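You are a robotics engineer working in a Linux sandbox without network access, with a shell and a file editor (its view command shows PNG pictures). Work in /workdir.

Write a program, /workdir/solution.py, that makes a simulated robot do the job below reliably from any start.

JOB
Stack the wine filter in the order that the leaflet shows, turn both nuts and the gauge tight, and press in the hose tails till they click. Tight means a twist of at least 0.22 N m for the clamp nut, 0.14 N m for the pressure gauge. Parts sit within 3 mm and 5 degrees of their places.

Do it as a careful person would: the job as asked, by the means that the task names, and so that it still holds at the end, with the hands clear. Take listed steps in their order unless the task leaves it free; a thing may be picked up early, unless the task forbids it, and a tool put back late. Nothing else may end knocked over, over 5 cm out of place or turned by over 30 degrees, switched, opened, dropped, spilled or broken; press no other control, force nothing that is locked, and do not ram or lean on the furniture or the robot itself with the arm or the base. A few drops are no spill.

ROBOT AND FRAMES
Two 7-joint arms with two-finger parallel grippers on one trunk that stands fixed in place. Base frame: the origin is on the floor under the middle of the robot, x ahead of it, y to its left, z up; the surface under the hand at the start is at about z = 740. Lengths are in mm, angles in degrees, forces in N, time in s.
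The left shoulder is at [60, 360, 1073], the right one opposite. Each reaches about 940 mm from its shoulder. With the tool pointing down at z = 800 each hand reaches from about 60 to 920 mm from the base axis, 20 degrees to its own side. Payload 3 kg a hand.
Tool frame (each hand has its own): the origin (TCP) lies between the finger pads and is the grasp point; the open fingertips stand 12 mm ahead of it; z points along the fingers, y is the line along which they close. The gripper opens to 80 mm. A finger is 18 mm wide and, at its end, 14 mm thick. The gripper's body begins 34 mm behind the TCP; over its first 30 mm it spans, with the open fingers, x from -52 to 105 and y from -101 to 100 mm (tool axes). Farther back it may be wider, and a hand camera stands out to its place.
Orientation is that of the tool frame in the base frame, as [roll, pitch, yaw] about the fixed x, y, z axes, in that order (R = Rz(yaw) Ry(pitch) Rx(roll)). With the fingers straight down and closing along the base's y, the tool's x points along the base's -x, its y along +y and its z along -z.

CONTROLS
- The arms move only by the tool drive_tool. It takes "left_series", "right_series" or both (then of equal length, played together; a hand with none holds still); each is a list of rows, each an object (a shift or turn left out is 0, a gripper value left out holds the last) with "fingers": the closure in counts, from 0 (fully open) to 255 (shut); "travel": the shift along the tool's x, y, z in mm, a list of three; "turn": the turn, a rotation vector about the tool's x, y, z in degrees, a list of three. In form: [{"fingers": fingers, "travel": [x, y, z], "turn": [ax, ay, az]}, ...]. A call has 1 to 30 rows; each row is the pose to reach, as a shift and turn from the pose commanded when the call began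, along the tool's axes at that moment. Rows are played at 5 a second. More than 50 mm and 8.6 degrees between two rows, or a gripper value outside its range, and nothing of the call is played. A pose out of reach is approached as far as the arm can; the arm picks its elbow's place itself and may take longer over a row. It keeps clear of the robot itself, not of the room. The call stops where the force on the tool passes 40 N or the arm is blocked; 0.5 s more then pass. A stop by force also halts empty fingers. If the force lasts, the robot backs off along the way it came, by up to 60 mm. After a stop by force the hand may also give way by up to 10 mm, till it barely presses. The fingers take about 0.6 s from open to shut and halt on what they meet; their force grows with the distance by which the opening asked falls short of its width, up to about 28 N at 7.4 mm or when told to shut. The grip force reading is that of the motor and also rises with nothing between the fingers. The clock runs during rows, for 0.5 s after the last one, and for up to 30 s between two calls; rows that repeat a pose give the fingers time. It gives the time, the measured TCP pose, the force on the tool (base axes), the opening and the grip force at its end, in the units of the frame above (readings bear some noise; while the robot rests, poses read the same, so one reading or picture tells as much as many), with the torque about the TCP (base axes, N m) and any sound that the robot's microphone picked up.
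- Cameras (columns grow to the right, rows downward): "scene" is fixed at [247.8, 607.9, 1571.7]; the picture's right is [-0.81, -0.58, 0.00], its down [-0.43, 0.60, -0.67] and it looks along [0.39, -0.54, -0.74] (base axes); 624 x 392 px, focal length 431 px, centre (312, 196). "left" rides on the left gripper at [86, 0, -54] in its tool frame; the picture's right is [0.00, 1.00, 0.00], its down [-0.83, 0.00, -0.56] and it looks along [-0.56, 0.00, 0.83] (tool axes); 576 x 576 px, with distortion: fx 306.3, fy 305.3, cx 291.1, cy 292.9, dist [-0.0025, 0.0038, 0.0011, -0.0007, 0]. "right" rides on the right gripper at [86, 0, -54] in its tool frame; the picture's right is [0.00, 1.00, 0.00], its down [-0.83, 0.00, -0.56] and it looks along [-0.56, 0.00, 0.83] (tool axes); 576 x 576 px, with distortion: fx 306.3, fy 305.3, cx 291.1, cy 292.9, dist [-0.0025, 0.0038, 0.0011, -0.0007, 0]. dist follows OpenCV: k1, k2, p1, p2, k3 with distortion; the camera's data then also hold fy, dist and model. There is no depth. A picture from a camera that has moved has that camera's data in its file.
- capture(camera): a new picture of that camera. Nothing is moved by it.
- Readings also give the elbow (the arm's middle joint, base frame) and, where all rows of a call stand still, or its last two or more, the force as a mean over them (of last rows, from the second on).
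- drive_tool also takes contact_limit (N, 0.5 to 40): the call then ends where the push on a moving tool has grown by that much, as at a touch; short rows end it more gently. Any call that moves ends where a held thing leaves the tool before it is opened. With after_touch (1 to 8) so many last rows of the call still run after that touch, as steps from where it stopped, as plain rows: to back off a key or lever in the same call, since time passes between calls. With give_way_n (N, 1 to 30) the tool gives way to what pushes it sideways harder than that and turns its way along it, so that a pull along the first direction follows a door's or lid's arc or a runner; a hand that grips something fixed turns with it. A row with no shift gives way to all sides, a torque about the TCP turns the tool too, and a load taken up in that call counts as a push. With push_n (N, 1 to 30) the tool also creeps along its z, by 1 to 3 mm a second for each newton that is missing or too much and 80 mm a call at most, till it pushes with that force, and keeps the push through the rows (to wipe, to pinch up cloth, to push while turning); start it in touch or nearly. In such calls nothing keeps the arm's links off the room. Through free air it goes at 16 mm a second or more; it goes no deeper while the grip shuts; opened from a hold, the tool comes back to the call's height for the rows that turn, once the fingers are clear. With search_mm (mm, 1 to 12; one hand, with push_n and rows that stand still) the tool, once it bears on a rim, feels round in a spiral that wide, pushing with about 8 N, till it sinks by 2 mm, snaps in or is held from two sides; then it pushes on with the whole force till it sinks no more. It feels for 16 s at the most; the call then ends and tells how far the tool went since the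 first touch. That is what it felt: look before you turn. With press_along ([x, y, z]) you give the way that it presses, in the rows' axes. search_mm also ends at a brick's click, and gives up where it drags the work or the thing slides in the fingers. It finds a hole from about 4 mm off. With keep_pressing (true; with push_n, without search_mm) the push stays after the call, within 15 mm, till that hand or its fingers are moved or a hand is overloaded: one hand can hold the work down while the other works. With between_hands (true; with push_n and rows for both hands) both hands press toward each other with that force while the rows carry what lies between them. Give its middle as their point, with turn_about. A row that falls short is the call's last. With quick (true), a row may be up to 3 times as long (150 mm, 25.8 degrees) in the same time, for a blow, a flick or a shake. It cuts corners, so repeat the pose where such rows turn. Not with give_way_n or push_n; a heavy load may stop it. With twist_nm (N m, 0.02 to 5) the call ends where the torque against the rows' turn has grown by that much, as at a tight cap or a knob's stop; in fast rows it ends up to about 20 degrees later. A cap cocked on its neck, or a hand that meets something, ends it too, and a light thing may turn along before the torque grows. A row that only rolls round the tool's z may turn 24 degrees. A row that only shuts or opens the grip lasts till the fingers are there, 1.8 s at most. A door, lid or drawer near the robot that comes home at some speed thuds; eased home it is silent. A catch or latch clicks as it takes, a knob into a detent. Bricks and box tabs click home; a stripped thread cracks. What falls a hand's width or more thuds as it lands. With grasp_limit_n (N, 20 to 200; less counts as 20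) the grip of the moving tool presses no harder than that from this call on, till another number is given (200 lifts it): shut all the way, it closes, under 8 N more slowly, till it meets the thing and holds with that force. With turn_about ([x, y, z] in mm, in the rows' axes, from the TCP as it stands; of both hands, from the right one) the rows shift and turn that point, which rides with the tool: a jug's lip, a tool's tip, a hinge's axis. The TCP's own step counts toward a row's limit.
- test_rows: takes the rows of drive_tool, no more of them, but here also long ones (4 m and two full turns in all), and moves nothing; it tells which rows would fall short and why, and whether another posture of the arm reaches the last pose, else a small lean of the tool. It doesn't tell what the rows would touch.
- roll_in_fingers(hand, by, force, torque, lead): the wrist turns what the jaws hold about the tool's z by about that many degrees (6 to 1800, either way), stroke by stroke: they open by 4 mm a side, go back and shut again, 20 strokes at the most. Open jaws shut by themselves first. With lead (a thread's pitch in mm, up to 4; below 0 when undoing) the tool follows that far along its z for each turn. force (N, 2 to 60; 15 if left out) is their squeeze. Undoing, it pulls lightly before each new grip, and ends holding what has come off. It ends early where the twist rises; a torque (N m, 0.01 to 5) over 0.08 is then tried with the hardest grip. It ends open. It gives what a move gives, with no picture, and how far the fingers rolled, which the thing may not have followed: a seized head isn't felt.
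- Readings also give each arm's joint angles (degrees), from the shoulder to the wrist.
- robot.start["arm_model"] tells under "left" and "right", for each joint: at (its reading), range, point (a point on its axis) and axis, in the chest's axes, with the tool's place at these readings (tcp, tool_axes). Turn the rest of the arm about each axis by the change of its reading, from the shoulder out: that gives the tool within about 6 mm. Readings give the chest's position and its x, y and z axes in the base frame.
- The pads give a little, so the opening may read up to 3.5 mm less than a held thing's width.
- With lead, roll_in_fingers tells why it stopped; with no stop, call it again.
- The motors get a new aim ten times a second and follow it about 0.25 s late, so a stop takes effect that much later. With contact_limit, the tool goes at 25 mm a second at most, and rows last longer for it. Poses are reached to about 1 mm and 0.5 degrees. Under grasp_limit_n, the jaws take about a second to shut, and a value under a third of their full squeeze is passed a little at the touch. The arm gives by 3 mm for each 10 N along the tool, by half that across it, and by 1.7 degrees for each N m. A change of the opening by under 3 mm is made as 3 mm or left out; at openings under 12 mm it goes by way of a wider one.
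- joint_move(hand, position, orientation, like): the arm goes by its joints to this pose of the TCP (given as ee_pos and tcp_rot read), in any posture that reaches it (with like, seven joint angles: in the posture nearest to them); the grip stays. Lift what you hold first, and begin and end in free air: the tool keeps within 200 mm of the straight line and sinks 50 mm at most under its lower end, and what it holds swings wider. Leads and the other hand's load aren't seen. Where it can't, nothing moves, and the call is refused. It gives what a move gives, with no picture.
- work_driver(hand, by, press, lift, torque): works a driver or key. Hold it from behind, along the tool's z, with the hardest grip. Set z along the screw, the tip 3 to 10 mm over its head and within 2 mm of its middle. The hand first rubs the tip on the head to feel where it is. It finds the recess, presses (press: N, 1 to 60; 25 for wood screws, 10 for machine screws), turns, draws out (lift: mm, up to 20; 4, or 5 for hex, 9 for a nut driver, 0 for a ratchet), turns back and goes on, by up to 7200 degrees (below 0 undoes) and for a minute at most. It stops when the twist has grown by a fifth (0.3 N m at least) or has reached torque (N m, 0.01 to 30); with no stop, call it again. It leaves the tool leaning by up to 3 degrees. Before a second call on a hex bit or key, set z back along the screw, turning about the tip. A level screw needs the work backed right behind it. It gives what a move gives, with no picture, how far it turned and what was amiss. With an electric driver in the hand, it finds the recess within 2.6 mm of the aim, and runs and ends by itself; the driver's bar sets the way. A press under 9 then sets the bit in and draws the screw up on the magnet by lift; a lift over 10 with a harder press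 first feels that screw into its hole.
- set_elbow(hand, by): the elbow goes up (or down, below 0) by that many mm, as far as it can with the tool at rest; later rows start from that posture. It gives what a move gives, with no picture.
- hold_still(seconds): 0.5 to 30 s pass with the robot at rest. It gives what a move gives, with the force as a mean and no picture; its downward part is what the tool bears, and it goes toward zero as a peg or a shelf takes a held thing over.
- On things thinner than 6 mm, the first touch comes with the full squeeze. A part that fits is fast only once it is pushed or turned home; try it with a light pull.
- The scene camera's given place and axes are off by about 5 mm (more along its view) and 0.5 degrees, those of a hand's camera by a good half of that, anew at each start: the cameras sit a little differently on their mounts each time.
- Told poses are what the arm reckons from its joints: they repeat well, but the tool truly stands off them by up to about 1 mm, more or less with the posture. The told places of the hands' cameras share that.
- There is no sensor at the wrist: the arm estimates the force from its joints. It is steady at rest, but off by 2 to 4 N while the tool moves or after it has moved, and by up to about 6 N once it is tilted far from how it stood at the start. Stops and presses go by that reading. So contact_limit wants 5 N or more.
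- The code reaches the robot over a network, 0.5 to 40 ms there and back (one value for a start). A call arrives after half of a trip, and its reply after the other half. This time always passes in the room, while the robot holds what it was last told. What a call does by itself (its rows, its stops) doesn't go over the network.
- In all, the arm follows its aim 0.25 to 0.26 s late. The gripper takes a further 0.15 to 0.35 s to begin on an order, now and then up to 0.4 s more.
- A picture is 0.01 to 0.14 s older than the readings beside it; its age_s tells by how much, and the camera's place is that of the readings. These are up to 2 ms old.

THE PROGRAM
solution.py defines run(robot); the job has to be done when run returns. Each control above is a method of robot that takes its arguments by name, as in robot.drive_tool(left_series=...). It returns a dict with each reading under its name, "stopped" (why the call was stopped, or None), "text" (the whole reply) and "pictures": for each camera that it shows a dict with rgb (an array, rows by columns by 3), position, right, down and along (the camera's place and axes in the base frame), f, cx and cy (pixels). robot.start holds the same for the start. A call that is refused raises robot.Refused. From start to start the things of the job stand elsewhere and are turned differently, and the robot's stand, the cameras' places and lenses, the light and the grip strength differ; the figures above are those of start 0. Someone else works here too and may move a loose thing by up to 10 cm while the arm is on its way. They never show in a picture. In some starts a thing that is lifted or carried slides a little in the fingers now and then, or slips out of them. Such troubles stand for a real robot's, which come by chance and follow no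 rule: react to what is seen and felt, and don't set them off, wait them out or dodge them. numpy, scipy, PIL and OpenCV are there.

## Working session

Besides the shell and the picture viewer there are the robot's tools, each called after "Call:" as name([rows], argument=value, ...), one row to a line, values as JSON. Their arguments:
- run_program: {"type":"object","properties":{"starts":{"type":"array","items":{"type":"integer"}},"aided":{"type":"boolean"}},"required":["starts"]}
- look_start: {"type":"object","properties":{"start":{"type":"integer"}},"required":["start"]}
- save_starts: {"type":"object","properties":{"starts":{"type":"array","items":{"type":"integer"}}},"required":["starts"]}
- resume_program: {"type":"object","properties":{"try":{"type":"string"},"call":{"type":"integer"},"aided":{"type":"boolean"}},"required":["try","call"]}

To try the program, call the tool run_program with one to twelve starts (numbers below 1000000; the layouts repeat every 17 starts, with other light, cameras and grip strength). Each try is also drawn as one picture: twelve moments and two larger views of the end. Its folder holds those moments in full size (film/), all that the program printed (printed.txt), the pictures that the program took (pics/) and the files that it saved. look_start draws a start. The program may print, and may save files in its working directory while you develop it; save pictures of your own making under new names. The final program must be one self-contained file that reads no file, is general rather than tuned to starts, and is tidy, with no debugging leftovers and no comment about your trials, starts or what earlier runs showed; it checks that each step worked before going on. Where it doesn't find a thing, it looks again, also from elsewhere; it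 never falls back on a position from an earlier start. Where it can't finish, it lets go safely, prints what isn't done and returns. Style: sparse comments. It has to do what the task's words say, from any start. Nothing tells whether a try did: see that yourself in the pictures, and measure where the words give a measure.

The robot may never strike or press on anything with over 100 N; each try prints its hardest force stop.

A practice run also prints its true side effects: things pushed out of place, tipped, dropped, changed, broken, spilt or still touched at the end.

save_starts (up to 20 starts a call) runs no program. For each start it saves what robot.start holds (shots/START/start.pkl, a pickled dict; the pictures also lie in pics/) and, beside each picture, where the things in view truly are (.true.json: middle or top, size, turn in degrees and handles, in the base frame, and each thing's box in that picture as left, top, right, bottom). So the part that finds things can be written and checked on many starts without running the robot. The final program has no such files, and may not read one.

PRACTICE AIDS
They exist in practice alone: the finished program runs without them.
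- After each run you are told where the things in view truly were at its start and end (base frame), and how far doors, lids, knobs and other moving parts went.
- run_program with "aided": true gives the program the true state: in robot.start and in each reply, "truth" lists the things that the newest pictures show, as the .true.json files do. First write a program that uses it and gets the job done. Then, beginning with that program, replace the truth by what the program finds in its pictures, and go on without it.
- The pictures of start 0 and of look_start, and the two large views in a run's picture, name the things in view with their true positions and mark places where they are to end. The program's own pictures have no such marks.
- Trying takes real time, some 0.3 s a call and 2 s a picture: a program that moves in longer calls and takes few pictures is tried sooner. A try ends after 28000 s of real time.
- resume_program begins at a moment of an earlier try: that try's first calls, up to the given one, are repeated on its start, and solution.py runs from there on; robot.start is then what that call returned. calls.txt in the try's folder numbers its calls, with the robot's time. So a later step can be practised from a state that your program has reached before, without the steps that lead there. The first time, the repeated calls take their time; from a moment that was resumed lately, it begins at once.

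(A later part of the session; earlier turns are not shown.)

```bash
cd /workdir; cat src/e_arm.py
```

```text
# ---------------------------------------------------------------- the arms

DOWN = np.diag([-1.0, 1.0, -1.0])
UPPER_ARM, FOREARM, WRIST_OFFSET, WRIST_BACK = 326.6, 392.8, 88.0, 207.0
CRUISE, STAND_OFF = TABLE + 215, 115.0


class Setback(Exception):
    """A step went wrong in a way that a fresh look and a new try may mend."""


def upright(yaw, tilt=0.0):
    """The tool pointing down, then tilted about its closing axis; a tilt above 0 raises the camera."""
    return turn([0, 0, yaw]) @ turn([0, tilt, 0]) @ DOWN


def lean_and_yaw(T):
    lean = aligning(-UP, T[:3, 2])
    return turn_of(lean), heading(-(lean.T @ T[:3, 0]))


class Arm:
    def __init__(self, robot, side, readings):
        self.robot, self.side, self.readings = robot, side, readings
        self.sign = 1 if side == "left" else -1
        self.shoulder = np.array([60.0, 360.0 * self.sign, 1073.0])
        self.rest = pose((400, 520 * self.sign, 1060), upright(0))
        self.camera, self.heard, self.shunned, self.way_out = Camera(), "", [], None

    @property
    def T(self):
        R = Rotation.from_euler("xyz", self.read("tcp_rot"), degrees=True).as_matrix()
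        return pose(self.read("ee_pos"), R)

    @property
    def opening(self):
        return self.read("gripper_width")

    def read(self, name):
        return self.readings[f"{self.side}_{name}"]

    def call(self, control, **arguments):
        try:
            reply = getattr(self.robot, control)(**arguments)
        except self.robot.Refused as refusal:
            raise Setback(f"{control} was refused: {refusal}")
        self.readings.update(reply)
        self.heard += str(reply.get("heard", ""))
        trace(self, control, arguments, reply)  #D
        return reply

    def look(self):
        picture = self.call("capture", camera=self.side)["pictures"][self.side]
        return View(picture, self.T, self.opening, self.camera)

    def posture(self, T):
        """With the elbow high: the wrist's centre, the elbow, the bend of the wrist and the roll from mid range."""
        z = T[..., :3, 2]
        back = T[..., :3, 3] - WRIST_BACK * z
        forearm = back - self.shoulder - 300 * UP
        for _ in range(3):
            out = square_to(forearm, z)
            wrist = back - WRIST_OFFSET * out
            span, line = norm(wrist - self.shoulder)[..., None], unit(wrist - self.shoulder)
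            along, high = (UPPER_ARM ** 2 - FOREARM ** 2 + span ** 2) / (2 * span), square_to(UP, line)
            elbow = self.shoulder + along * line + np.sqrt(np.maximum(UPPER_ARM ** 2 - along ** 2, 0)) * high
            forearm = unit(wrist - elbow)
            forearm = forearm - 0.215 * square_to(high, forearm)
        roll = heading([-(out * T[..., :3, i]).sum(-1) for i in (0, 1)])
        return wrist, elbow, between(forearm, z), wrap(roll + 45 * self.sign)

    def strain(self, T):
        """How awkward poses are; infinite where out of reach."""
        wrist, _, bend, roll = self.posture(T)
        span = norm(wrist - self.shoulder)
        fits = (280 < span) & (span < 716) & (abs(roll) < 155) & (8 < bend) & (bend < 150)
        cost = 6 * np.exp((span - 716) / 8) + 6 * np.exp((abs(roll) - 155) / 8) + 8 * np.exp((8 - bend) / 7) + abs(roll) / 90
        return np.where(fits, cost, np.inf)[()]

    def distaste(self, T):
        """A cost for poses like those that have gone wrong before."""
        return 40 * sum(apart(T[:3, 3], other[:3, 3]) < 100 and norm(turn_of(inv(other) @ T)) < 20 for other in self.shunned)

    def sweep(self, start, goal):
        """Poses from start to goal, a row apart, that roll the hand the way round that its joint allows."""
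        (lean0, yaw0), (lean1, yaw1) = lean_and_yaw(start), lean_and_yaw(goal)
        swing = wrap(yaw1 - yaw0)
        if abs(swing) > 25:
            roll = self.sign * (self.read("joint angles")[6] + 45)
            likely = self.posture(goal)[3] - roll + wrap(heading(goal[:3, 3] - self.shoulder) - heading(start[:3, 3] - self.shoulder))
            swing = likely + wrap(swing - likely)
        shift = goal[:3, 3] - start[:3, 3]
        count = int(max(norm(shift) / 47, np.hypot(swing, 1.3 * norm(lean1 - lean0)) / 8)) + 1
        while True:
            poses = [pose(start[:3, 3] + u * shift, turn(lean0 + u * (lean1 - lean0)) @ upright(yaw0 + u * swing))
                     for u in np.linspace(0, 1, count + 1)]
            if all(norm(turn_of(inv(a) @ b)) < 8.3 for a, b in zip(poses, poses[1:])):
                return poses[1:]
            count += 1

    def rows(self, start, poses):
        steps = [inv(start) @ T for T in poses]
        return [{"travel": step[:3, 3].tolist(), "turn": turn_of(step).tolist()} for step in steps]

    def drive(self, poses, opening=None, **how):
        """Plays the poses, from where the tool is; returns why it was stopped, if it was."""
        start = self.T
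        while poses:
            count = next((i for i, T in enumerate(poses[:30]) if norm(turn_of(inv(start) @ T)) > 170), 30)
            rows = self.rows(start, poses[:count])
            if opening is not None:
                rows[0]["fingers"] = int(round(255 * (1 - np.clip(opening, 0, 80) / 80)))
            stopped = self.call("drive_tool", **{f"{self.side}_series": rows}, **how)["stopped"]
            if stopped:
                return stopped
            start, poses = poses[:count][-1], poses[count:]

    def path(self, *goals):
        poses = [self.T]
        for goal in goals:
            poses += self.sweep(poses[-1], goal)
        return poses[1:]

    def is_at(self, goal):
        miss = inv(goal) @ self.T
        return norm(miss[:3, 3]) < 6 and norm(turn_of(miss)) < 3

    def move(self, *goals, wait=0, **how):
        stopped = self.drive(self.path(*goals) + [goals[-1]] * wait, **how)
        if stopped:
            raise Setback(f"the {self.side} arm was stopped: {stopped}")

    def shift(self, d, wait=0):
        self.move(shifted(self.T, d), wait=wait)

    def lower(self, depth, limit, slow_first=0.0, slow_last=6.0, up=UP):
        """Goes down till it touches, slowly at both ends of the way; returns why it was stopped, if it was."""
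        depths = [0.0]
        while depths[-1] < depth:
            spare = depth - slow_last - depths[-1] if depths[-1] >= slow_first else 0
            depths.append(min(depths[-1] + np.clip(spare, 1.6, 40), depth))
        return self.drive([shifted(self.T, -d * up) for d in depths[1:]], contact_limit=limit)

    def home_in(self, goal, point=(0, 0, 0)):
        """Brings a point of the tool down to within 2.5 mm over its place at the goal, taking out what the
        joints' friction leaves over."""
        self.move(shifted(goal, 8 * UP), wait=1)
        for height in (5, 2.5, 1, 0, 2, 0.5, 0):
            self.shift((carry(goal, point) + height * UP - carry(self.T, point)) * (0.7, 0.7, 1), wait=1)
            if height < 3 and apart(carry(goal, point), carry(self.T, point)) < 0.3:
                break

    def grip(self, opening):
        self.drive([self.T], opening)

    @property
    def twisted(self):
        return abs(self.read("joint angles")[2]) > 45

    def untwist(self):
        """Goes to the rest pose by the joints, into the plain posture with the elbow high."""
        like = [-self.sign * heading(self.rest[:3, 3] - self.shoulder), -30, 0, 140, 0, 70, self.sign * self.posture(self.rest)[3] - 45]
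        self.call("joint_move", hand=self.side, position=self.rest[:3, 3].tolist(), like=[float(angle) for angle in like],
                  orientation=Rotation.from_matrix(self.rest[:3, :3]).as_euler("xyz", degrees=True).tolist())

    def can_reach(self, *goals):
        poses = self.path(*goals)
        poses = poses[::-(len(poses) // 30 + 1)][::-1]
        return "every row is in reach" in self.call("test_rows", **{f"{self.side}_series": self.rows(self.T, poses)})["text"]


# ---------------------------------------------------------------- planning

HAND_MARGINS = np.r_[np.tile(np.interp(FINGER.points[:, 2], (-18, 8), (2, 0.5)), 2), np.interp(PALM.points[:, 2], (-160, -110), (10, 2))]


def crowding(arm, T, opening, obstacles):
    """How near the arm comes to things at this pose; infinite if it would touch one."""
    wrist, elbow = arm.posture(T)[:2]
    joints = np.r_[np.linspace(wrist, elbow, 7)[:4], [(wrist + T[:3, 3] - WRIST_BACK * T[:3, 2]) / 2]]
    points = np.vstack([carry(at, shape.points) for shape, at in hand_parts(T, opening)] + [joints])
    margins = np.r_[HAND_MARGINS, np.full(len(joints), 78.0)]
    spares = [(points[:, 2] - margins)[2 * len(FINGER.points):].min() - TABLE]
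    for shape, at in obstacles:
        middle = carry(at, shape.middle)
        if norm(middle - T[:3, 3]) < shape.radius + 420:
            near = np.flatnonzero(((points - middle) ** 2).sum(1) < (shape.radius + margins + 15) ** 2)
            if len(near):
                spares.append((shape.distance(carry(inv(at), points[near])) - margins[near]).min())
        if min(spares) < 0:
            return np.inf
    return 10 * np.exp(-np.array(spares) / 3.5).sum()


def cheapest(options, *extras, under=np.inf):
    """The best of (cost, item) pairs when each extra(item), which is dear to work out, is added to the cost."""
    best = (under, None)
    for cost, item in sorted(options, key=lambda option: option[0]):
        if cost >= best[0]:
            break
        for extra in extras:
            cost += extra(item) if cost < best[0] else 0
        if cost < best[0]:
            best = (cost, item)
    return best


class Goal:
    """Where a part is to be let go: its pose, the height over that from which it is lowered, the turns about its
    axis that will do, and how far the tool may slant."""

    def __init__(self, T, hover, yaws, slant, obstacles):
        self.poses = np.array([T @ flat((0, 0, 0), yaw) for yaw in yaws])
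        self.hover, self.slant, self.obstacles, self.known = hover, slant, obstacles, {}

    def placing(self, arm, held, width):
        """The cost and the tool's pose of the best way to bring a part here that is held like this."""
        if len(self.poses) > 2:
            held = held @ flat((0, 0, 0), heading(held[1, :2]) - 90 if abs(held[1, 2]) < 0.7 else heading(held[2, :2]))
        key = (arm, *np.round(held[:3, :3].ravel() * 12), *np.round(held[:3, 3] / 2))
            T = self.poses @ inv(held)
            tips = lattice((-9, 9), (-width / 2 - 14, width / 2 + 14), [12]) @ T[:, 2, :3].T + T[:, 2, 3]
            T = T[(between(T[:, :3, 2], -UP) <= self.slant) & (tips.min(0) > TABLE)]
            outlook = between(T[:, :3, 2], -UP) / 8 + 2 + 2 * T[:, 0, 0] + 25 * np.maximum(-T[:, 2, 0] - 0.3, 0)
            costs = arm.strain(T) + arm.strain(pose(self.hover * UP) @ T) / 2 + outlook
            self.known[key] = cheapest(zip(costs, T), arm.distaste, lambda T: crowding(arm, T, width + 8, self.obstacles),
                                       lambda T: crowding(arm, shifted(T, 16 * UP), width + 8, self.obstacles) / 4)

    def plan(self, choices, under=np.inf):
        """The cheapest of these grips to bring a part here in: cost, grip and the tool's pose here."""
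        def placed(grip):
            return self.placing(grip.arm, grip.held(grip.T, grip.thing.T), grip.width)

        cost, grip = cheapest([(grip.cost, grip) for grip in choices],
                              lambda grip: grip.strain, lambda grip: placed(grip)[0], lambda grip: grip.crowding, under=under)
        return cost, grip, grip and placed(grip)[1]


class Grip:
    """An arm's way to take a part. The hold is a spot on the part, its width there and the height of what is under
    the fingertips. The tool may stand higher, skew to the part, along from the spot, or aside with the jaws wide."""

    def __init__(self, arm, thing, obstacles, hold, yaw, tilt, lift, gap, skew=0, along=0, aside=0):
        self.arm, self.thing, self.obstacles, (self.spot, self.width, self.under) = arm, thing, obstacles, hold
        self.yaw, self.tilt, self.lift, self.gap, self.skew, self.along, self.aside = yaw, tilt, lift, gap, skew, along, aside
        self.cost = abs(tilt) / 8 + 1.8 * lift + 9 - gap + abs(skew) / 2.5 + abs(along) + 8 * abs(aside)
        self.cost += 6 * (self.width != thing.kind.width)
        self.T = self.opening = self.away = None

    def aim(self, thing):
        """Sets the tool's pose and its opening for the part as it has been measured."""
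        swing = wrap(thing.heading - self.thing.heading, 180) * self.thing.points
        R, p = upright(self.yaw + self.skew + swing, self.tilt), carry(thing.T, self.spot)
        sides = (carry(thing.T, thing.kind.shape.points) - p) @ R[:, 1] if self.skew else (-self.width / 2, self.width / 2)
        needed = np.ptp(sides) + 2 * self.gap
        self.opening = 80 if self.aside else min(needed, 80)
        p = p + R[:, 1] * (max(sides) + min(sides) + self.aside * (80 - needed)) / 2 + self.along * np.cross(UP, R[:, 1])
        p[2] = max(p[2], self.under + 1.2 + 12 * abs(R[2, 2]) + 9 * abs(R[2, 0])) + self.lift
        self.T = pose(p, R)

    def held(self, tool, T):
        """The part's pose in the tool's frame once the fingers have pushed it straight and to their middle."""
        held = inv(tool) @ nudged(T, np.r_[np.zeros(5), self.skew], carry(T, self.spot))
        return shifted(held, (0, -carry(held, self.spot)[1], 0))

    @cached_property
    def strain(self):
        self.aim(self.thing)
        return self.arm.strain(self.T) + self.arm.distaste(self.T)

    @cached_property
    def crowding(self):
        """How near other things are to the hand, whether it comes from above or along its fingers."""
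        there = crowding(self.arm, self.T, self.opening, self.obstacles)
        if there == np.inf:
            return np.inf
        coming, self.away = cheapest([(0, UP), (3, -self.T[:3, 2])], lambda away: max(
            crowding(self.arm, shifted(self.T, d * away), self.opening, self.obstacles) for d in (30, 65, STAND_OFF)))
        return coming + max(there, crowding(self.arm, self.T, self.width - 2, self.obstacles))


def grips(world, arms, thing, obstacles, rough=False):
    """The grips that hold a part well, or else those that only serve to shift it from an awkward place."""
    kind, slope, floor = thing.kind, between(thing.T[:3, 2], UP), world.floor(thing.middle, thing.kind)
    every_way, tilts = np.arange(0, 360, 15), (0, -10, 10, -20, 20, -30, 30, -37, 37, -45, 45, -53, 53, -60, 60)
    hold, fits, lengthwise = ((0, 0, kind.grip), kind.width, floor), [(0, 9), (0, 4), (4.5, 7), (4.5, 4)], thing.heading + np.array([0, 180])
    if kind.family == "disc":
        under = TABLE + TRAY_TOP if floor == TABLE + POST_TOP else floor
        ways = [((*hold[:2], under), lattice(every_way, tilts[:5]), fits[:2])] * (not rough)
    elif kind.family == "plate":
        ways = [(hold, lattice(np.add.outer(lengthwise, (-FACE_ANGLE, FACE_ANGLE)).ravel(), tilts[:7]), fits),
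                (((0, 0, BOSS), 23.8, floor + HEAD), lattice(every_way, tilts[:5]), fits[:2] * (kind.name == "head plate"))] * (not rough)
    elif not rough:
        angles = lattice(lengthwise if thing.points else every_way, tilts).tolist()
        ways = [(hold, angles + [(lengthwise[0], slope), (lengthwise[1], -slope)] * int(5 < slope < 45), fits)]
    elif thing.points:
        offsets = lattice((0, -15, 15, -30, 30, -45, 45, -55, 55), (0, -6, 6, -12, 12), (0, -1, 1))
        ways = [(((0, 0, kind.core), *hold[1:]), lattice(lengthwise, tilts), [(*fit, *offset) for fit in ((0, 5), (4.5, 4)) for offset in offsets]),
                ((kind.shape.middle, kind.shape.hi[2], floor), lattice(lengthwise + 90, tilts), fits)]
    else:
        ways = [(hold, lattice(every_way, tilts), [(*fit, 0, 0, aside) for fit in fits[1::2] for aside in (-1, 1)])]
    return [Grip(arm, thing, obstacles, hold, *angle, *fit)
            for hold, angles, fits in ways for angle in angles for fit in fits for arm in arms]
```

```bash
cd /workdir; sed -n 1,330p src/f_job.py
```

```text
# ---------------------------------------------------------------- the robot at the table

ANY_YAW = np.arange(0, 360, 7.5)
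IN_THE_FINGERS = (2.0, 0.4, 1.2, 0.7, 2.5, 2.5)


class Load:
    """A part in the fingers: its pose in the tool's frame and its width between the pads."""

    def __init__(self, arm, kind, held, width):
        self.arm, self.kind, self.held, self.width = arm, kind, held, width

    def tool_for(self, tool, T):
        """The tool pose nearest to the given one that brings the part to the pose T."""
        R = aligning((tool @ self.held)[:3, 2], T[:3, 2]) @ tool[:3, :3]
        if self.kind.family == "plate":
            R = turn(UP * wrap(heading(T[:3, 0]) - heading(R @ self.held[:3, 0]), 180)) @ R
        return pose(T[:3, 3] - R @ self.held[:3, 3], R)


class Worker:
    """Gets about, looks round, takes parts up and sets them down."""

    def __init__(self, robot):
        readings = dict(robot.start)
        self.arms = self.left, self.right = [Arm(robot, side, readings) for side in ("left", "right")]
        self.world, self.load = World(), None

    def route(self, arm, start, goal):
        """Up, across and down."""
        if apart(start[:3, 3], goal[:3, 3]) < 12 and norm(turn_of(inv(start) @ goal)) < 12:
            return [goal]
        routes, obstacles = [], self.world.obstacles()
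        for rise, back in ((0, 0), (0, 70), (70, 0), (70, 70), (0, 150), (70, 150)):
            over = [shifted(T, max(CRUISE + rise - T[2, 3], 0) * UP) for T in (start, goal)]
            poses = arm.sweep(*over)
            way_points = [over[0], *[shifted(poses[len(poses) // 2], (-back, 0, 0))] * (back > 0), over[1], goal]
            passed = [T for a, b in zip(way_points, way_points[1:-1]) for T in arm.sweep(a, b)]
            routes.append((sum(min(crowding(arm, T, 60, obstacles), 100) for T in passed[::2]), way_points))
            if routes[-1][0] < 1:
                break
        return min(routes, key=lambda route: route[0])[1]

    def park(self, arm):
        if apart(arm.T[:3, 3], arm.rest[:3, 3]) > 30:
            arm.move(*self.route(arm, arm.T, arm.rest))
        if arm.twisted:
            arm.untwist()

    def make_way(self, arm, *goals):
        """Parks the other arm, and gets this one into a posture from which it can follow a way through the goals."""
        self.park(self.arms[arm is self.left])
        if arm.twisted and not self.load and apart(arm.T[:3, 3], goals[0][:3, 3]) > 100:
            self.park(arm)
        for again in (False, True):
            way_points = [arm.T]
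            for goal in goals:
                way_points += self.route(arm, way_points[-1], goal)
            if len(way_points) == 2 or arm.can_reach(*way_points[1:]):
                return True
            if not again:
                self.park(arm)
                arm.untwist()
        arm.shunned += goals
        return False

    def travel(self, arm, goal, opening=None, wait=2):
        if self.make_way(arm, goal):
            arm.move(*self.route(arm, arm.T, goal), opening=opening, wait=wait)
        if not arm.is_at(goal):
            arm.shunned.append(goal)
            raise Setback(f"the {arm.side} arm fell short")

    def viewpoint(self, arm, point, distance, yaw, tilt):
        """The cost and the pose of a view, with about this yaw and tilt, that has a point well in the picture."""
        options = []
        for more_yaw, more_tilt, farther in lattice(np.arange(-180, 180, 15), (0, -15, -30, 15), (0, 60)):
            R = upright(yaw + more_yaw, tilt + more_tilt)
            T = pose(point - R @ carry(MOUNT, unit(np.array([0, -0.15, 1])) * (distance + farther)), R)
            options.append((arm.strain(T) + arm.distaste(T) + abs(more_yaw) / 6 + abs(more_tilt) / 3 + farther / 8, T))
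        obstacles = self.world.obstacles()
        return cheapest(options, lambda T: crowding(arm, shifted(T, -20 * UP), 80, obstacles))

    def look_at(self, point, distance, yaw, tilt):
        options = [(*self.viewpoint(arm, point, distance, yaw, tilt), arm) for arm in self.arms]
        _, T, arm = min(options, key=lambda option: option[0] + apart(option[2].T[:3, 3], point) / 60)
        if T is None:
            raise Setback("there is no place to look from")
        self.travel(arm, T, 80, wait=3)
        return arm.look()

    def survey(self, yaw=0.0, spots=((490, 440), (750, 440), (730, 150), (490, 140))):
        views = []
        for arm in (self.right, self.left):
            for x, y in spots:
                T = pose((x, y * arm.sign + 30 * (1 + arm.sign), 1060), upright(yaw * arm.sign, 12 * (x < 600)))
                self.park(self.arms[arm is self.left])
                arm.move(*self.route(arm, arm.T, T), opening=80, wait=2)
                views.append(arm.look())
            spots = spots[::-1]
        return views

    def get_bearings(self):
        world = self.world
        views = self.survey()
        for arm in self.arms:
            arm.camera.balance([view for view in views if view.camera is arm.camera])
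        for yaw in (None, -50, 50):
            views += [] if yaw is None else self.survey(yaw)
            for view in views:
                view.classify()
            world.find_leaflet(views)
            if world.find_base(views):
                break
        else:
            raise Setback("the filter's base isn't to be seen")
        for arm in self.arms:
            self.calibrate(arm)
        world.find_tray(views)
        world.observe(views)
        show_world(world, views)  #D

    def calibrate(self, arm):
        """Finds how the camera sits on the tool from pictures of the base taken from several sides."""
        views, point = [], carry(self.world.base, (-20, 0, 35))
        for yaw, tilt in ((90, -20), (45, 15), (0, -35), (-45, 15), (-90, -20)):
            T = self.viewpoint(arm, point, 250, heading(point - arm.shoulder) + yaw * arm.sign, tilt)[1]
            if T is not None and self.make_way(arm, T):
                arm.move(*self.route(arm, arm.T, T), wait=3)
                views.append(arm.look())
        base = flat((*self.world.base[:2, 3], TABLE), heading(self.world.base[:3, 0]))

        def place(x):
            return [inv(nudged(view.tool, x[12 + 6 * i:]) @ nudged(MOUNT, x[6:])) @ nudged(base, x) for i, view in enumerate(views)]

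        spread = (6, 6, 0.3, 0.05, 0.05, 2) + (3, 3, 3, 0.4, 0.4, 0.4) + (0.3, 0.3, 0.3, 0.05, 0.05, 0.05) * len(views)
        x, met = fit_edges([(view, BASE, ()) for view in views], place, spread, (12, 9, 7, 5, 4, 3, 2, 1.5, 1.5, 1.2))
        arm.camera.mount, self.world.base = nudged(MOUNT, x[6:]), nudged(base, x)
        note("calibrated", arm.side, arm.camera.mount[:3, 3] - MOUNT[:3, 3], turn_of(arm.camera.mount @ inv(MOUNT)), "base", self.world.base, np.array(met))  #D
        for view in views: show(view, [(BASE, self.world.base)], "cal")  #D
        if min(met) < 0.4:
            arm.camera.mount = MOUNT
            raise Setback("the filter's base moved while it was being measured")

    def refit_base(self, view, blockers):
        """Measures the base again, if the view shows enough of it."""
        world = self.world
        for again in (False, True):
            start, camera = flat(world.base[:3, 3], heading(world.base[:3, 0])), inv(view.T)
            sight = (view, BASE, world.filter_parts()[1:] + blockers)
            in_sight = view.visible_edges(BASE, start, sight[2])[:, 6].sum()
            if in_sight < 50:
                note("  base not in sight", in_sight)  #D
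                return
            x, met = fit_edges([sight], lambda x: [camera @ nudged(start, x)], (2, 2, 0.6, 0.12, 0.12, 0.7), (7, 5, 3, 2, 1.5, 1.5))
            note("  base", nudged(start, x), "moved", x[:3], np.array(met), in_sight)  #D
            if met[0] > 0.4:
                world.base = nudged(start, x)
                return
            view.classify()
            if again or not world.find_base([view]):
                raise Setback("the filter's base isn't where it was")

    def take_in(self, views):
        for view in views:
            self.world.prepare(view)
        self.world.find_tray(views)
        self.world.observe(views)
        show_world(self.world, views)  #D

    def look_round(self, near, yaws=(-50, 50)):
        return [self.look_at(np.r_[near[:2], TABLE], 330, yaw, 15) for yaw in yaws]

    def seek(self, kind, near):
        """Looks for a part near where it was last, and then all over the table."""
        searches = [lambda: self.look_round(near), self.survey, lambda: self.look_round(self.world.base[:3, 3], (-110, 0, 110)),
                    lambda: self.survey(-50), lambda: self.survey(50),
                    lambda: self.survey(0, ((330, 130), (300, 420), (420, 720), (680, 700)))]
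        while not any(thing.kind is kind for thing in self.world.loose):
            if not searches:
                raise Setback(f"the {kind.name} isn't to be seen")
            self.take_in(searches.pop(0)())

    def size_up(self, thing, views):
        """Measures a loose part from two views, and lays it flat on what is under it if it's nearly so."""
        kind = thing.kind
        blockers = [(shape, T) for shape, T in self.world.obstacles(thing) if shape is not TRAY and apart(T[:3, 3], thing.middle) < 200]
        T, met = measure(views, kind.shape, thing.T, (3, 3, 3, 6, 6, 5), blockers, (7, 5, 3, 2, 1.5, 1.5))
        note("  sized", kind.name, carry(T, kind.shape.middle), "slope", between(T[:3, 2], UP), np.array(met))  #D
        level = self.world.settled(kind, T, 5)
        if level is not T:
            T, met = measure(views, kind.shape, level, (2, 2, 0.25, 0.15, 0.15, 3), blockers, (4, 3, 2, 1.5))
        note("  laid", carry(T, kind.shape.middle), np.array(met))  #D
        show(views[-1], [(kind.shape, T)], "pick")  #D
        thing.T = T
        return met[-1] > 0.35

    def take(self, grip):
        """Looks at a part once more and grips it."""
        world, arm, kind, away = self.world, grip.arm, grip.thing.kind, grip.away
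        self.travel(arm, shifted(grip.T, STAND_OFF * away), grip.opening)
        views = [arm.look()]
        world.observe(views)
        thing = min(world.loose + [Thing(kind, pose())], key=lambda t: apart(t.middle, grip.thing.middle) + 99 * (t.kind is not kind))
        if apart(thing.middle, grip.thing.middle) > 12 or between(thing.T[:3, 2], grip.thing.T[:3, 2]) > 30:
            raise Setback(f"the {kind.name} isn't where it was")
        grip.aim(thing)
        if crowding(arm, grip.T, grip.opening - 4, world.obstacles(thing)) == np.inf:
            raise Setback(f"something is in the way of the {kind.name}")
        arm.way_out = arm.T
        arm.move(shifted(grip.T, 42 * away), opening=grip.opening, wait=2)
        views.append(arm.look())
        there = self.size_up(thing, views)
        world.loose.remove(thing)
        if not there:
            raise Setback(f"the {kind.name} has moved")
        grip.aim(thing)

        def depth():
            return (arm.T[:3, 3] - grip.T[:3, 3]) @ away

        arm.move(shifted(grip.T, 24 * away), wait=1)
        if grip.gap < 7 or kind.family == "disc":
            arm.shift(0.7 * (grip.T[:3, 3] - arm.T[:3, 3]) + 0.5 * depth() * away, wait=1)
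        if arm.lower(depth(), 8, slow_last=3, up=away) and depth() > 2.5:
            arm.shunned.append(grip.T)
            raise Setback(f"the fingers met something over the {kind.name}")
        held = grip.held(arm.T, thing.T)
        arm.grip(grip.width - 4 if kind.family == "disc" else 0)
        if abs(arm.opening - grip.width + 1) > (1.8 if kind.family == "disc" else 3.5):
            arm.grip(grip.opening)
            arm.shunned += [grip.T] * bool(grip.skew or grip.along)
            raise Setback(f"the fingers missed the {kind.name}")
        self.load = Load(arm, kind, held, grip.width)
        if away is not UP:
            arm.move(arm.way_out)
        arm.way_out = None

    def check_load(self, view):
        """Measures the part in the fingers, where it may have slid or turned; false if it isn't seen there."""
        load, fits = self.load, []
        slides = sorted(lattice((0, -4, 4), (0,), (0, 4, 8)), key=norm)
        turns = [(0, tip, 0) for tip in (0, -9, 9, -18, 18)] + [(0, 0, -6), (0, 0, 6)] * (load.kind.family == "plate")
        for twist in turns:
            for slide in slides:
                start = view.tool @ nudged(load.held, np.r_[slide, twist], np.zeros(3))
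                T, met = measure([view], load.kind.shape, start, IN_THE_FINGERS, (), (8, 6, 4, 3, 2, 1.5), view.tool)
                fits.append((met[0] - 0.03 * bool(fits), len(fits), inv(view.tool) @ T))
                if max(fits)[0] > 0.68:
                    break
            if max(fits)[0] > 0.5:
                break
        met, number, held = max(fits)
        note("  in hand", held[:3, 3] - load.held[:3, 3], turn_of(held @ inv(load.held)), met, number, len(fits))  #D
        show(view, [(load.kind.shape, view.tool @ held), (BASE, self.world.base)], "hover", self.world.filter_parts()[1:])  #D
        if met > 0.3:
            load.held = held
        return met > 0.3

    def let_go(self):
        load, self.load = self.load, None
        load.arm.grip(load.width + 8)

    def stopovers(self, kind):
        """Resting poses at the freest spot in front of the robot."""
        spots = lattice(np.arange(400, 601, 40), np.arange(-360, 361, 40), [TABLE])
        spot = max(spots, key=lambda p: min(self.world.room(p), 110) - 0.12 * apart(p, (480, 0)))
        return [kind.resting(spot, rest, yaw) for rest in kind.rests
                for yaw in (range(0, 180, 30) if kind.family == "plate" else range(0, 360, 45) if rest[0] % 180 else [0])]

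    def table_goal(self, kind, T):
        return Goal(T, 30, (0, 180) if kind.family == "plate" else ANY_YAW, 62, self.world.obstacles())

    def set_down(self, tool, T):
        """Lays the part that is held on the table."""
        load, arm = self.load, self.load.arm
        self.travel(arm, shifted(tool, 35 * UP), wait=3)
        if self.check_load(arm.look()):
            tool = load.tool_for(tool, T)
            arm.move(shifted(tool, 12 * UP), wait=1)
        arm.lower(arm.T[2, 3] - tool[2, 3] + 3, 7, slow_last=15)
        self.let_go()
        self.world.loose.append(Thing(load.kind, T, 0.5))
        arm.shift(50 * UP)

    def put_aside(self):
        load = self.load
        options = [(*self.table_goal(load.kind, T).placing(load.arm, load.held, load.width), T) for T in self.stopovers(load.kind)]
        _, tool, T = min(options, key=lambda option: option[0])
        self.set_down(pose(T[:3, 3] + 20 * UP, load.arm.T[:3, :3]) if tool is None else tool, T)


# ---------------------------------------------------------------- the job

LEAFLET_ORDER = ("white disc", "blue plate", "white disc", "yellow plate", "black disc", "blue plate", "brown disc",
                 "yellow plate", "brown disc", "head plate", "spacer", "spacer", "nut", "nut", "gauge", "red tail", "green tail")
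TWISTS, THREAD_PITCH = {"nut": 0.32, "gauge": 0.24}, 1.3
SECOND_GUESSES = ((0, 0, 0), (0, 0, 0), (0.9, 0, 0), (-0.9, 0, 0), (0, 0.9, 0), (0, -0.9, 0))


class Seat:
    """The next part's place in the base's frame, and the heights over that at which it first meets the filter and
    to which a light push brings it."""

    def __init__(self, world, kind):
        level, family = world.level(), kind.family
        head, rod = level - PITCH, ROD_SPAN * (1 - 2 * world.count(family))
        place, mouth, self.rest = {
            "disc": ((0, 0, level - RECESS), level + 7, 0.0),
            "plate": ((0, 0, level), ROD_TOP, 0.0),
            "spacer": ((0, rod, head + HEAD), ROD_TOP, 0.0),
            "nut": ((0, rod, head + HEAD + SPACER), ROD_TOP, 7.7),
            "gauge": ((0, 0, head + BOSS - 7.9), head + BOSS, 4.2),
            "tail": ((*PORTS.get(kind.name, (0, 0)), PORT_TOP - SPIGOT), PORT_TOP, 5.0)}[family]
        self.T, self.lead_in = flat(place, 90), mouth - place[2]
        self.handled = self.released = self.made_fast = False


class Job(Worker):
    def __init__(self, robot):
        super().__init__(robot)
        self.kind = self.seat = None
        self.last_seen = np.array([550.0, 0.0, TABLE])
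        self.outlooks = itertools.cycle((0, 60, -60, 30, -30))

    def goal(self):
        family, seat = self.kind.family, self.seat
        yaws, slant = ((0, 180), 21) if family == "plate" else (ANY_YAW, 11 if family == "disc" else 62)
        rest = {"disc": 11.5, "tail": 2.0}.get(family, seat.rest)
        obstacles = [(shape, T) for shape, T in self.world.obstacles() if shape is not self.kind.shape or apart(T[:3, 3], self.world.base[:3, 3]) > 80]
```

```bash
cd /workdir; sed -n 331,640p src/f_job.py; cat src/z_dev.py dev/x_fast.py dev/lg.sh dev/lr.sh
```

```text
        return Goal(shifted(self.world.base @ seat.T, rest * UP), seat.lead_in - rest + 14, yaws, slant, obstacles)

    def plan(self, things):
        """The best grip, the tool's pose at its goal, and the stopover if the part has to go by way of the table."""
        world, kind, goal = self.world, self.kind, self.goal()
        choices = [grip for thing in things for grip in grips(world, self.arms, thing, world.obstacles(thing))]
        best = (*goal.plan(choices), None)
        if best[0] > 45:
            choices += [grip for thing in things for grip in grips(world, self.arms, thing, world.obstacles(thing), rough=True)]
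            obstacles = [(shape, T) for shape, T in world.obstacles() if shape is not kind.shape]
            options = [(10 + min(goal.plan(grips(world, self.arms, Thing(kind, T), obstacles))[0], 150), T) for T in self.stopovers(kind)]
            for second, T in sorted(options, key=lambda option: option[0]):
                first, grip, tool = self.table_goal(kind, T).plan(choices, best[0] - second)
                if grip:
                    best = (first + second, grip, tool, T)
        note("PLAN", kind.name, best[0], *((best[1].arm.side, best[1].T, {k: round(float(v), 1) for k, v in vars(best[1]).items() if k in ("width", "lift", "gap", "skew", "along", "aside", "opening")}, best[1].away, best[2]) if best[1] else (things[0].T,)), "stopover", best[3])  #D
        return best[1:]

    def fetch(self):
        """Takes up the next part; returns the tool's pose at its goal."""
        world, kind = self.world, self.kind
        for _ in range(5):
            self.seek(kind, self.last_seen)
            things = [thing for thing in world.loose if thing.kind is kind]
            things = [thing for thing in things if apart(thing.middle, world.base[:3, 3]) < 80] or things
            grip, tool, stopover = self.plan(things)
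            self.last_seen = (grip.thing if grip else things[0]).middle
            if grip is None:
                world.loose.remove(things[0])
                raise Setback(f"there is no way to get at the {kind.name}")
            if self.make_way(grip.arm, grip.T, shifted(tool, 30 * UP)):
                self.take(grip)
                self.seat.handled, self.seat.released = True, False
                if stopover is None:
                    return tool
                self.set_down(tool, stopover)
        raise Setback(f"the arms can't reach the {kind.name}")

    def aim(self, tool):
        """Measures the part in the fingers and the base in one picture; returns the tool's pose at the seat."""
        world, load = self.world, self.load
        view, before = load.arm.look(), world.base
        if not self.check_load(view):
            raise Setback(f"the {load.kind.name} isn't in the fingers as it should be")
        self.refit_base(view, [(load.kind.shape, view.tool @ load.held)])
        tool = load.tool_for(world.base @ inv(before) @ tool, world.base @ self.seat.T)
        goal = self.goal()
        if crowding(load.arm, shifted(load.tool_for(tool, goal.T), 2.5 * UP), load.width, world.obstacles()) == np.inf:
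            tool = goal.placing(load.arm, load.held, load.width)[1]
            if tool is None:
                raise Setback(f"the {load.kind.name} can't be put on in this grip")
        return load.tool_for(tool, world.base @ self.seat.T)

    def insert(self, tool):
        """Lowers the part that is held onto the filter; returns the tool's pose at the seat."""
        load, seat = self.load, self.seat
        arm, family = load.arm, load.kind.family

        def height():
            return arm.T[2, 3] - tool[2, 3]

        self.travel(arm, shifted(tool, (CRUISE - tool[2, 3]) * UP))
        tool = self.aim(tool)
        for guess in SECOND_GUESSES:
            for _ in range(3):
                self.travel(arm, shifted(tool, (seat.lead_in + 14) * UP), wait=3)
                tool = self.aim(tool)
                if norm(turn_of(inv(tool) @ arm.T)) < 6 and apart(tool[:3, 3], arm.T[:3, 3]) < 8:
                    break
            guess = guess + inject(self)  #D
            arm.home_in(shifted(tool, (seat.lead_in + 2) * UP + guess), load.held[:3, 3])
            note("  over", arm.T[:3, 3] - tool[:3, 3] - seat.lead_in * UP, turn_of(arm.T @ inv(tool)))  #D
            if family == "disc":
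                self.skim(arm)
                return tool
            arm.lower(height() - seat.rest + 2.5, 7, slow_first=height() - seat.lead_in + 3)
            note("  down", arm.T[:3, 3] - tool[:3, 3], turn_of(arm.T @ inv(tool)))  #D
            if family != "plate" and height() > seat.lead_in - 2.5:
                arm.drive([arm.T] * 2, push_n=8, search_mm=2.5, press_along=(-arm.T[2, :3]).tolist())
                note("  searched", arm.T[:3, 3] - tool[:3, 3], turn_of(arm.T @ inv(tool)))  #D
            if height() > seat.rest + 2:
                arm.lower(height() - seat.rest + 2.5, 13, slow_first=5)
                note("  pushed", arm.T[:3, 3] - tool[:3, 3], turn_of(arm.T @ inv(tool)))  #D
            if height() < max(seat.rest + 2.5, seat.lead_in - 7):
                return tool
        raise Setback(f"the {load.kind.name} won't go on")

    def press(self, arm, depth):
        """Pushes down, harder and harder, till a click is heard."""
        floor = arm.T[2, 3] - depth
        for limit in (22, 28, 33):
            if "snap" not in arm.heard and "click" not in arm.heard:
                arm.lower(arm.T[2, 3] - floor + limit / 5, limit, slow_last=99)
        return "snap" in arm.heard or "click" in arm.heard

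    def skim(self, arm):
        """Brings the fingertips down to just over the stack."""
        lowest = carry(arm.T, lattice((-9, 9), (-30, 30), [12]))[:, 2].min()
        if arm.lower(lowest - TABLE - self.world.level() - 2.4, 7):
            arm.shift(1.5 * UP)

    def sweep_in(self, arm):
        """Narrows the fingertips just over the plate, which sweeps in a disc that hangs on the rim of the recess;
        false if they meet the disc from both sides."""
        arm.grip(self.kind.width - 4)
        clear = arm.opening < self.kind.width - 2.7
        arm.grip(self.kind.width + 8)
        return clear

    def put_on(self):
        """Fetches the next part and lets it go on its seat; returns the arm."""
        tool = self.fetch()
        arm, seat, family = self.load.arm, self.seat, self.kind.family
        arm.heard = ""
        tool = self.insert(tool)
        seat.made_fast = self.press(arm, arm.T[2, 3] - tool[2, 3]) if family == "tail" else family in ("plate", "spacer")
        self.let_go()
        seat.released = True
        if family == "disc":
            seat.made_fast = self.sweep_in(arm)
        arm.move(shifted(arm.T, max(TABLE + ROD_TOP + 35 - arm.T[2, 3], 50) * UP), wait=3)
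        return arm

    def inspect(self, view):
        """The next part's pose over its seat, if the view shows it there."""
        world, kind, seat = self.world, self.kind, self.seat
        self.refit_base(view, [(kind.shape, world.base @ seat.T)])
        view.classify()
        place, parts, fits = world.base @ seat.T, world.filter_parts(), []
        for z in (0, seat.rest, *np.arange(seat.rest + 4, seat.lead_in, 4)):
            T, met = measure([view], kind.shape, shifted(place, z * UP), (0.7, 0.7, 2, 2, 2, 1), [(RODS, world.base)] + parts[1:])
            fits.append((met[0] * min(view.likeness(kind, T, spill_weight=0)[0][0] / 0.5, 1), len(fits), T))
            if len(fits) > 1 and max(fits)[0] > 0.5:
                break
        met, _, T = max(fits)
        through = view.shows_through(kind.shape, T, parts)
        note("  placed", kind.name, (inv(place) @ T)[:3, 3], turn_of(inv(place) @ T), np.array([fit[0] for fit in fits[:4]]), met, "through", through, view.likeness(kind, T, spill_weight=0)[0])  #D
        show(view, [(kind.shape, T)], "placed")  #D
        probe_next(self, view)  #D
        if kind.family == "disc":
            return np.eye(4) if met > 0.3 and through < 0.4 else None
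        return inv(place) @ T if met > (0.22 if seat.released else 0.35) + through / 4 else None

    def find_on_seat(self, arm=None):
        """Looks from several sides, if need be, till the next part is seen where it should be by now."""
        seat, sightings = self.seat, []
        for number in range(3 if seat.released else 2):
            if number == 0 and arm and between(arm.T[:3, 2], -UP) < 25:
                view = arm.look()
            else:
                view = self.look_at((self.world.base @ seat.T)[:3, 3], 190, next(self.outlooks), -10)
            found = self.inspect(view)
            sightings += [] if found is None else [found]
            if found is not None and self.is_down(found, 0 if seat.made_fast else seat.rest):
                return found
        return min(sightings, key=lambda T: T[2, 3], default=None)

    @staticmethod
    def is_down(found, height=0.0):
        return apart(found[:3, 3], (0, 0)) < 2.5 and found[2, 3] < height + 2.2 and between(found[:3, 2], UP) < 4

    def over_seat(self, height, opening, unlike=None):
        """Brings the handier hand, upright, over the seat; if asked, turned well away from a given yaw."""
        point, obstacles = carry(self.world.base @ self.seat.T, (0, 0, height)), self.world.obstacles()
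        yaws = [yaw for yaw in ANY_YAW if unlike is None or abs(wrap(yaw - unlike, 180)) > 50]
        options = [(arm.strain(T) + arm.distaste(T) + 2 * T[0, 0] + apart(arm.T[:3, 3], point) / 150, (arm, T))
                   for arm in self.arms for T in (pose(point, upright(yaw)) for yaw in yaws)]
        best = cheapest(options, lambda item: crowding(*item, opening, obstacles))[1]
        if best is None:
            raise Setback(f"no hand can get over the {self.kind.name}")
        arm, T = best
        self.travel(arm, shifted(T, 45 * UP), opening, wait=3)
        self.refit_base(arm.look(), [(self.kind.shape, self.world.base @ self.seat.T)])
        return arm

    def centre_on(self, arm, height):
        arm.home_in(pose(carry(self.world.base @ self.seat.T, (0, 0, height)), upright(lean_and_yaw(arm.T)[1])))

    def seat_disc(self):
        yaw = None
        for _ in range(3):
            arm = self.over_seat(RECESS + 15, 66, yaw)
            self.centre_on(arm, RECESS + 19)
            self.skim(arm)
            clear, yaw = self.sweep_in(arm), lean_and_yaw(arm.T)[1]
            arm.move(shifted(arm.T, 45 * UP), wait=3)
            if clear:
                break
        return arm, clear

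    def seat_tail(self, height):
        """Pushes on the tail's top with the shut fingers. One that is down already doesn't click again."""
        top = self.kind.shape.hi[2] + 12
        arm = self.over_seat(top, 0)
        self.centre_on(arm, top + height + 3)
        arm.heard = ""
        clicked = self.press(arm, height + 3)
        arm.shift(50 * UP)
        return None, clicked or height < 1.5

    def screw(self, height):
        """Turns a nut or the gauge down till two tries running have ended at the twist; one that binds too high
        up is backed off and begun again."""
        kind, seat = self.kind, self.seat
        arm, stops, start = self.over_seat(kind.grip + height, kind.width + 16), 0, height
        for _ in range(9):
            self.centre_on(arm, kind.grip + np.clip(height, 0.5, seat.rest + 2))
            by = 150 if stops else 1440
            if stops and height > 3:
                by = -90 - 360 * (start - height) / THREAD_PITCH
            reply = arm.call("roll_in_fingers", hand=arm.side, by=by, lead=np.sign(by) * THREAD_PITCH,
                             **({"torque": TWISTS[kind.family]} if by > 0 else {}))
            height = start if by < 0 else height - THREAD_PITCH * reply["fingers rolled"] / 360
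            stops = stops + 1 if by > 0 and "rose to the torque" in (reply["stopped"] or "") else 0
            if arm.opening < kind.width + 4:
                arm.grip(kind.width + 16)
            if stops == 2:
                break
        arm.move(shifted(arm.T, 45 * UP), wait=3)
        return arm, stops == 2

    def fit(self):
        """One try at putting the next part on and making it fast."""
        world, kind, seat = self.world, self.kind, self.seat
        family = kind.family
        found = self.find_on_seat() if seat.handled else None
        if found is None:
            found = self.find_on_seat(self.put_on())
        if found is None:
            raise Setback(f"the {kind.name} isn't on the filter")
        world.loose = [thing for thing in world.loose if apart(thing.middle, (world.base @ seat.T)[:3, 3]) > 12]
        if not seat.made_fast and self.is_down(found, seat.rest + 2):
            height = max(found[2, 3], 0)
            arm, seat.made_fast = (self.screw(height) if family in TWISTS else self.seat_tail(height) if family == "tail"
                                   else self.seat_disc() if family == "disc" else (None, True))
            if not seat.made_fast:
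                raise Setback(f"the {kind.name} doesn't go home")
            seat.released, found = True, self.find_on_seat(arm)
        if found is None or not self.is_down(found):
            seat.made_fast = False
            if found is not None and not (family in TWISTS and self.is_down(found, seat.rest + 2)):
                seat.handled = False
                world.loose.append(Thing(kind, world.base @ seat.T @ found, 0.9))
            raise Setback(f"the {kind.name} isn't down in its place")
        world.built.append(Thing(kind, seat.T))

    def tighten_again(self):
        if not self.screw(0.0)[1]:
            raise Setback("the first nut doesn't come tight")

    def free_hands(self):
        """Lifts the hands clear, lays aside what is held, and looks for what has slipped out."""
        for arm in self.arms:
            if arm.way_out is not None:
                poses, arm.way_out = arm.path(arm.way_out), None
                arm.drive(poses)
            if arm.T[2, 3] < CRUISE - 10:
                arm.drive(arm.path(shifted(arm.T, (CRUISE - arm.T[2, 3]) * UP)))
        if self.load and self.load.arm.opening < self.load.width - 3:
            self.last_seen, self.load = self.load.arm.T[:3, 3], None
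            self.take_in(self.look_round(self.last_seen))
        if self.load:
            self.put_aside()

    def persist(self, step, tries):
        for number in range(tries):
            try:
                self.free_hands()
                return step()
            except Setback as setback:
                print(f"{setback}; {'looking again' if number + 1 < tries else 'giving up'}")
                note("SETBACK", setback)  #D
        raise Setback("too many setbacks")

    def run(self):
        if not resume(self):  #D
            self.persist(self.get_bearings, 3)  #D
        #F self.persist(self.get_bearings, 3)
        for name in LEAFLET_ORDER[len(self.world.built):]:
            checkpoint(self)  #D
            earlier, self.kind, self.left.shunned, self.right.shunned = self.seat, KINDS[name], [], []
            self.seat = Seat(self.world, self.kind)
            self.persist(self.fit, 12)
            if name == "nut" and self.world.count("nut") == 2 and earlier:
                self.seat = earlier
                self.persist(self.tighten_again, 3)


def run(robot):
    job = Job(robot)
    try:
        job.run()
    except Setback:
        pass
    except Exception as e:  #D
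        import traceback; print(traceback.format_exc()[-700:])  #D
    try:
        job.persist(lambda: [job.park(arm) for arm in job.arms], 3)
    except Setback:
        print("The hands couldn't be parked.")
    left = LEAFLET_ORDER[len(job.world.built):]
    print("Not done: " + ", ".join(left) if left else "The filter is assembled.")




# dev helpers
import pickle, os, time as _time
from PIL import Image
np.set_printoptions(precision=2, suppress=True, linewidth=200)
_N = dict(calls=0, shots=0, t=0)
_log = open("log.txt", "w", buffering=1) if not os.path.exists("src") else None


def _fmt(x):
    if isinstance(x, np.ndarray) and x.shape == (4, 4):
        if x[2, 2] < 0:
            lean, yaw = lean_and_yaw(x)
            return f"{x[:3, 3]}y{yaw:.1f}l{lean[:2]}"
        return f"{x[:3, 3]}r{turn_of(x)}"
    if isinstance(x, (float, np.floating)): return f"{x:.2f}"
    if isinstance(x, tuple): return "(" + " ".join(map(_fmt, x)) + ")"
    return str(x)


def note(*a):
    print(f"[{_N['calls']}|{_N['t']:.0f}]", *map(_fmt, a), file=_log)


def trace(arm, control, arguments, reply):
    _N['calls'] += 1; _N['t'] = reply.get('time', _N['t'])
    if control in ("capture",): return
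    how = {k: v for k, v in arguments.items() if not k.endswith("series") and k != "hand"}
    rows = arguments.get(arm.side + "_series", [{}])
    extra = {k: v for k, v in reply.items() if not k.startswith(('left_', 'right_', 'chest', 'text', 'pict', 'time', 'truth', 'stopped', 'stops so', 'left j', 'right j'))}
    note("    .", arm.side[0], control[:5], len(rows), rows[0].get("fingers", ""), how or "", arm.T, "F", np.array(arm.read("contact_force")), np.array(arm.read("torque")),
         "w", arm.opening, arm.read("finger_force"), "q", np.round(arm.read("joint angles")).astype(int), (reply.get("stopped") or "")[:200], extra or "")


def show(view, items, tag, blockers=(), size=480):
    uvs = []
    for i, (shape, T) in enumerate(items):
        uvs.append(view.project(carry(T, view.visible_edges(shape, T, list(blockers) + list(items[:i]))[:, :3])))
    uv = np.vstack(uvs + [view.project(carry(items[0][1], items[0][0].middle))[None]])
    c = (uv.min(0) + uv.max(0)) / 2; s = size / ((uv.max(0) - uv.min(0)).max() + 40)
    M = np.array([[-s, 0, size / 2 + s * c[0]], [0, -s, size / 2 + s * c[1]]])
    im = cv2.warpAffine((255 * (view.rgb / 255.) ** 0.8).astype(np.uint8), M, (size, size), flags=cv2.INTER_CUBIC)
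    for k, u in enumerate(uvs):
        for q in u @ M[:, :2].T + M[:, 2]:
            cv2.circle(im, (int(q[0] * 16), int(q[1] * 16)), 12, [(255, 0, 255), (0, 255, 255), (255, 255, 0)][k % 3], -1, cv2.LINE_AA, 4)
    cv2.putText(im, f"{_N['calls']} {tag}", (4, 16), 0, 0.55, (255, 0, 0), 2)
    _N['shots'] += 1
    Image.fromarray(im).save(f"v{_N['shots']:03d}_{_N['calls']}_{tag}.jpg", quality=88)


def show_world(world, views):
    note("world: leaflet", world.leaflet, "tray", world.tray)
    for t in world.loose: note("   ", t.kind.name, t.middle, round(between(t.T[:3, 2], UP)), t.merit)


def checkpoint(job, **more):
    w = job.world
    state = dict(base=w.base, tray=w.tray, leaflet=w.leaflet, loose=[(t.kind.name, t.T, t.merit) for t in w.loose], built=[(t.kind.name, t.T, t.merit) for t in w.built],
                 cams=[(a.camera.mount, a.camera.table) for a in job.arms], calls=_N['calls'], more=more)
    pickle.dump(state, open(f"state_{_N['calls']}.pkl", "wb"))
    note("checkpoint", _N['calls'], len(w.built))


def resume(job):
    if job.left.robot.start["time"] < 1: return False
    s = pickle.load(open("/workdir/resume.pkl", "rb")); w = job.world
    w.base, w.tray, w.leaflet = s['base'], s['tray'], s['leaflet']
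    w.loose, w.built = ([Thing(KINDS[n], T, m) for n, T, m in s[k]] for k in ('loose', 'built'))
    for a, (m, t) in zip(job.arms, s['cams']): a.camera.mount, a.camera.table = m, t
    _N['calls'] = s['calls']; job.more = s['more']
    return True


def inject(job):
    return np.zeros(3)



def probe_next(job, view):
    w = job.world; n = len(w.built) + 1
    if n >= len(LEAFLET_ORDER) or job.kind.family in TWISTS and False: return
    w.built.append(Thing(job.kind, job.seat.T))
    kind = KINDS[LEAFLET_ORDER[n]]; seat = Seat(w, kind); place = w.base @ seat.T; parts = w.filter_parts(); fits = []
    if view.inside(view.project(place[:3, 3]), 60):
        for z in (0, seat.rest, *np.arange(seat.rest + 4, seat.lead_in, 4)):
            T, met = measure([view], kind.shape, shifted(place, z * UP), (0.7, 0.7, 2, 2, 2, 1), [(RODS, w.base)] + parts[1:])
            fits.append((met[0] * min(view.likeness(kind, T, spill_weight=0)[0][0] / 0.5, 1), len(fits), T))
        met, _, T = max(fits)
        note("  absent", kind.name, met, "through", view.shows_through(kind.shape, T, parts), view.likeness(kind, T, spill_weight=0)[0])
    w.built.pop()


def _no_screw(self, height):
    arm = self.over_seat(self.kind.grip + height, self.kind.width + 16)
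    self.seat.T = shifted(self.seat.T, self.seat.rest * UP * (height > 1))
    return arm, True
Job.screw = _no_screw
#!/bin/bash
# lg.sh run [all]
f=$(ls -d /workdir/runs/$1*|head -1)/log.txt
if [ -z "$2" ]; then grep -v '     \. ' $f | cut -c1-220; else sed -e 's/ q \[[^]]*\]//' -e 's/; the commanded pose.*got//' -e 's/stopped in row \([0-9]*\) ([a-z]* hand): the force on the tool changed by as much as was asked/TOUCH \1/' -e 's/\] \[[^]]*\] w/] w/' $f | cut -c1-250; fi
#!/bin/bash
# lr.sh run from to
f=$(ls -d /workdir/runs/$1*|head -1)/log.txt
awk -F'[][|]' -v a=$2 -v b=$3 '$2>=a && $2<=b' $f | sed -e 's/; the commanded pose.*measured one//' -e 's/(the readings.*stop)//' -e 's/stopped in row \([0-9]*\) ([a-z]* hand): the force on the tool changed by as much as was asked/TOUCH \1/' -e 's/\] \[[^]]*\] w/] w/' -e 's/  */ /g' -e 's/{}//' | cut -c1-${4:-200} | head -60
```

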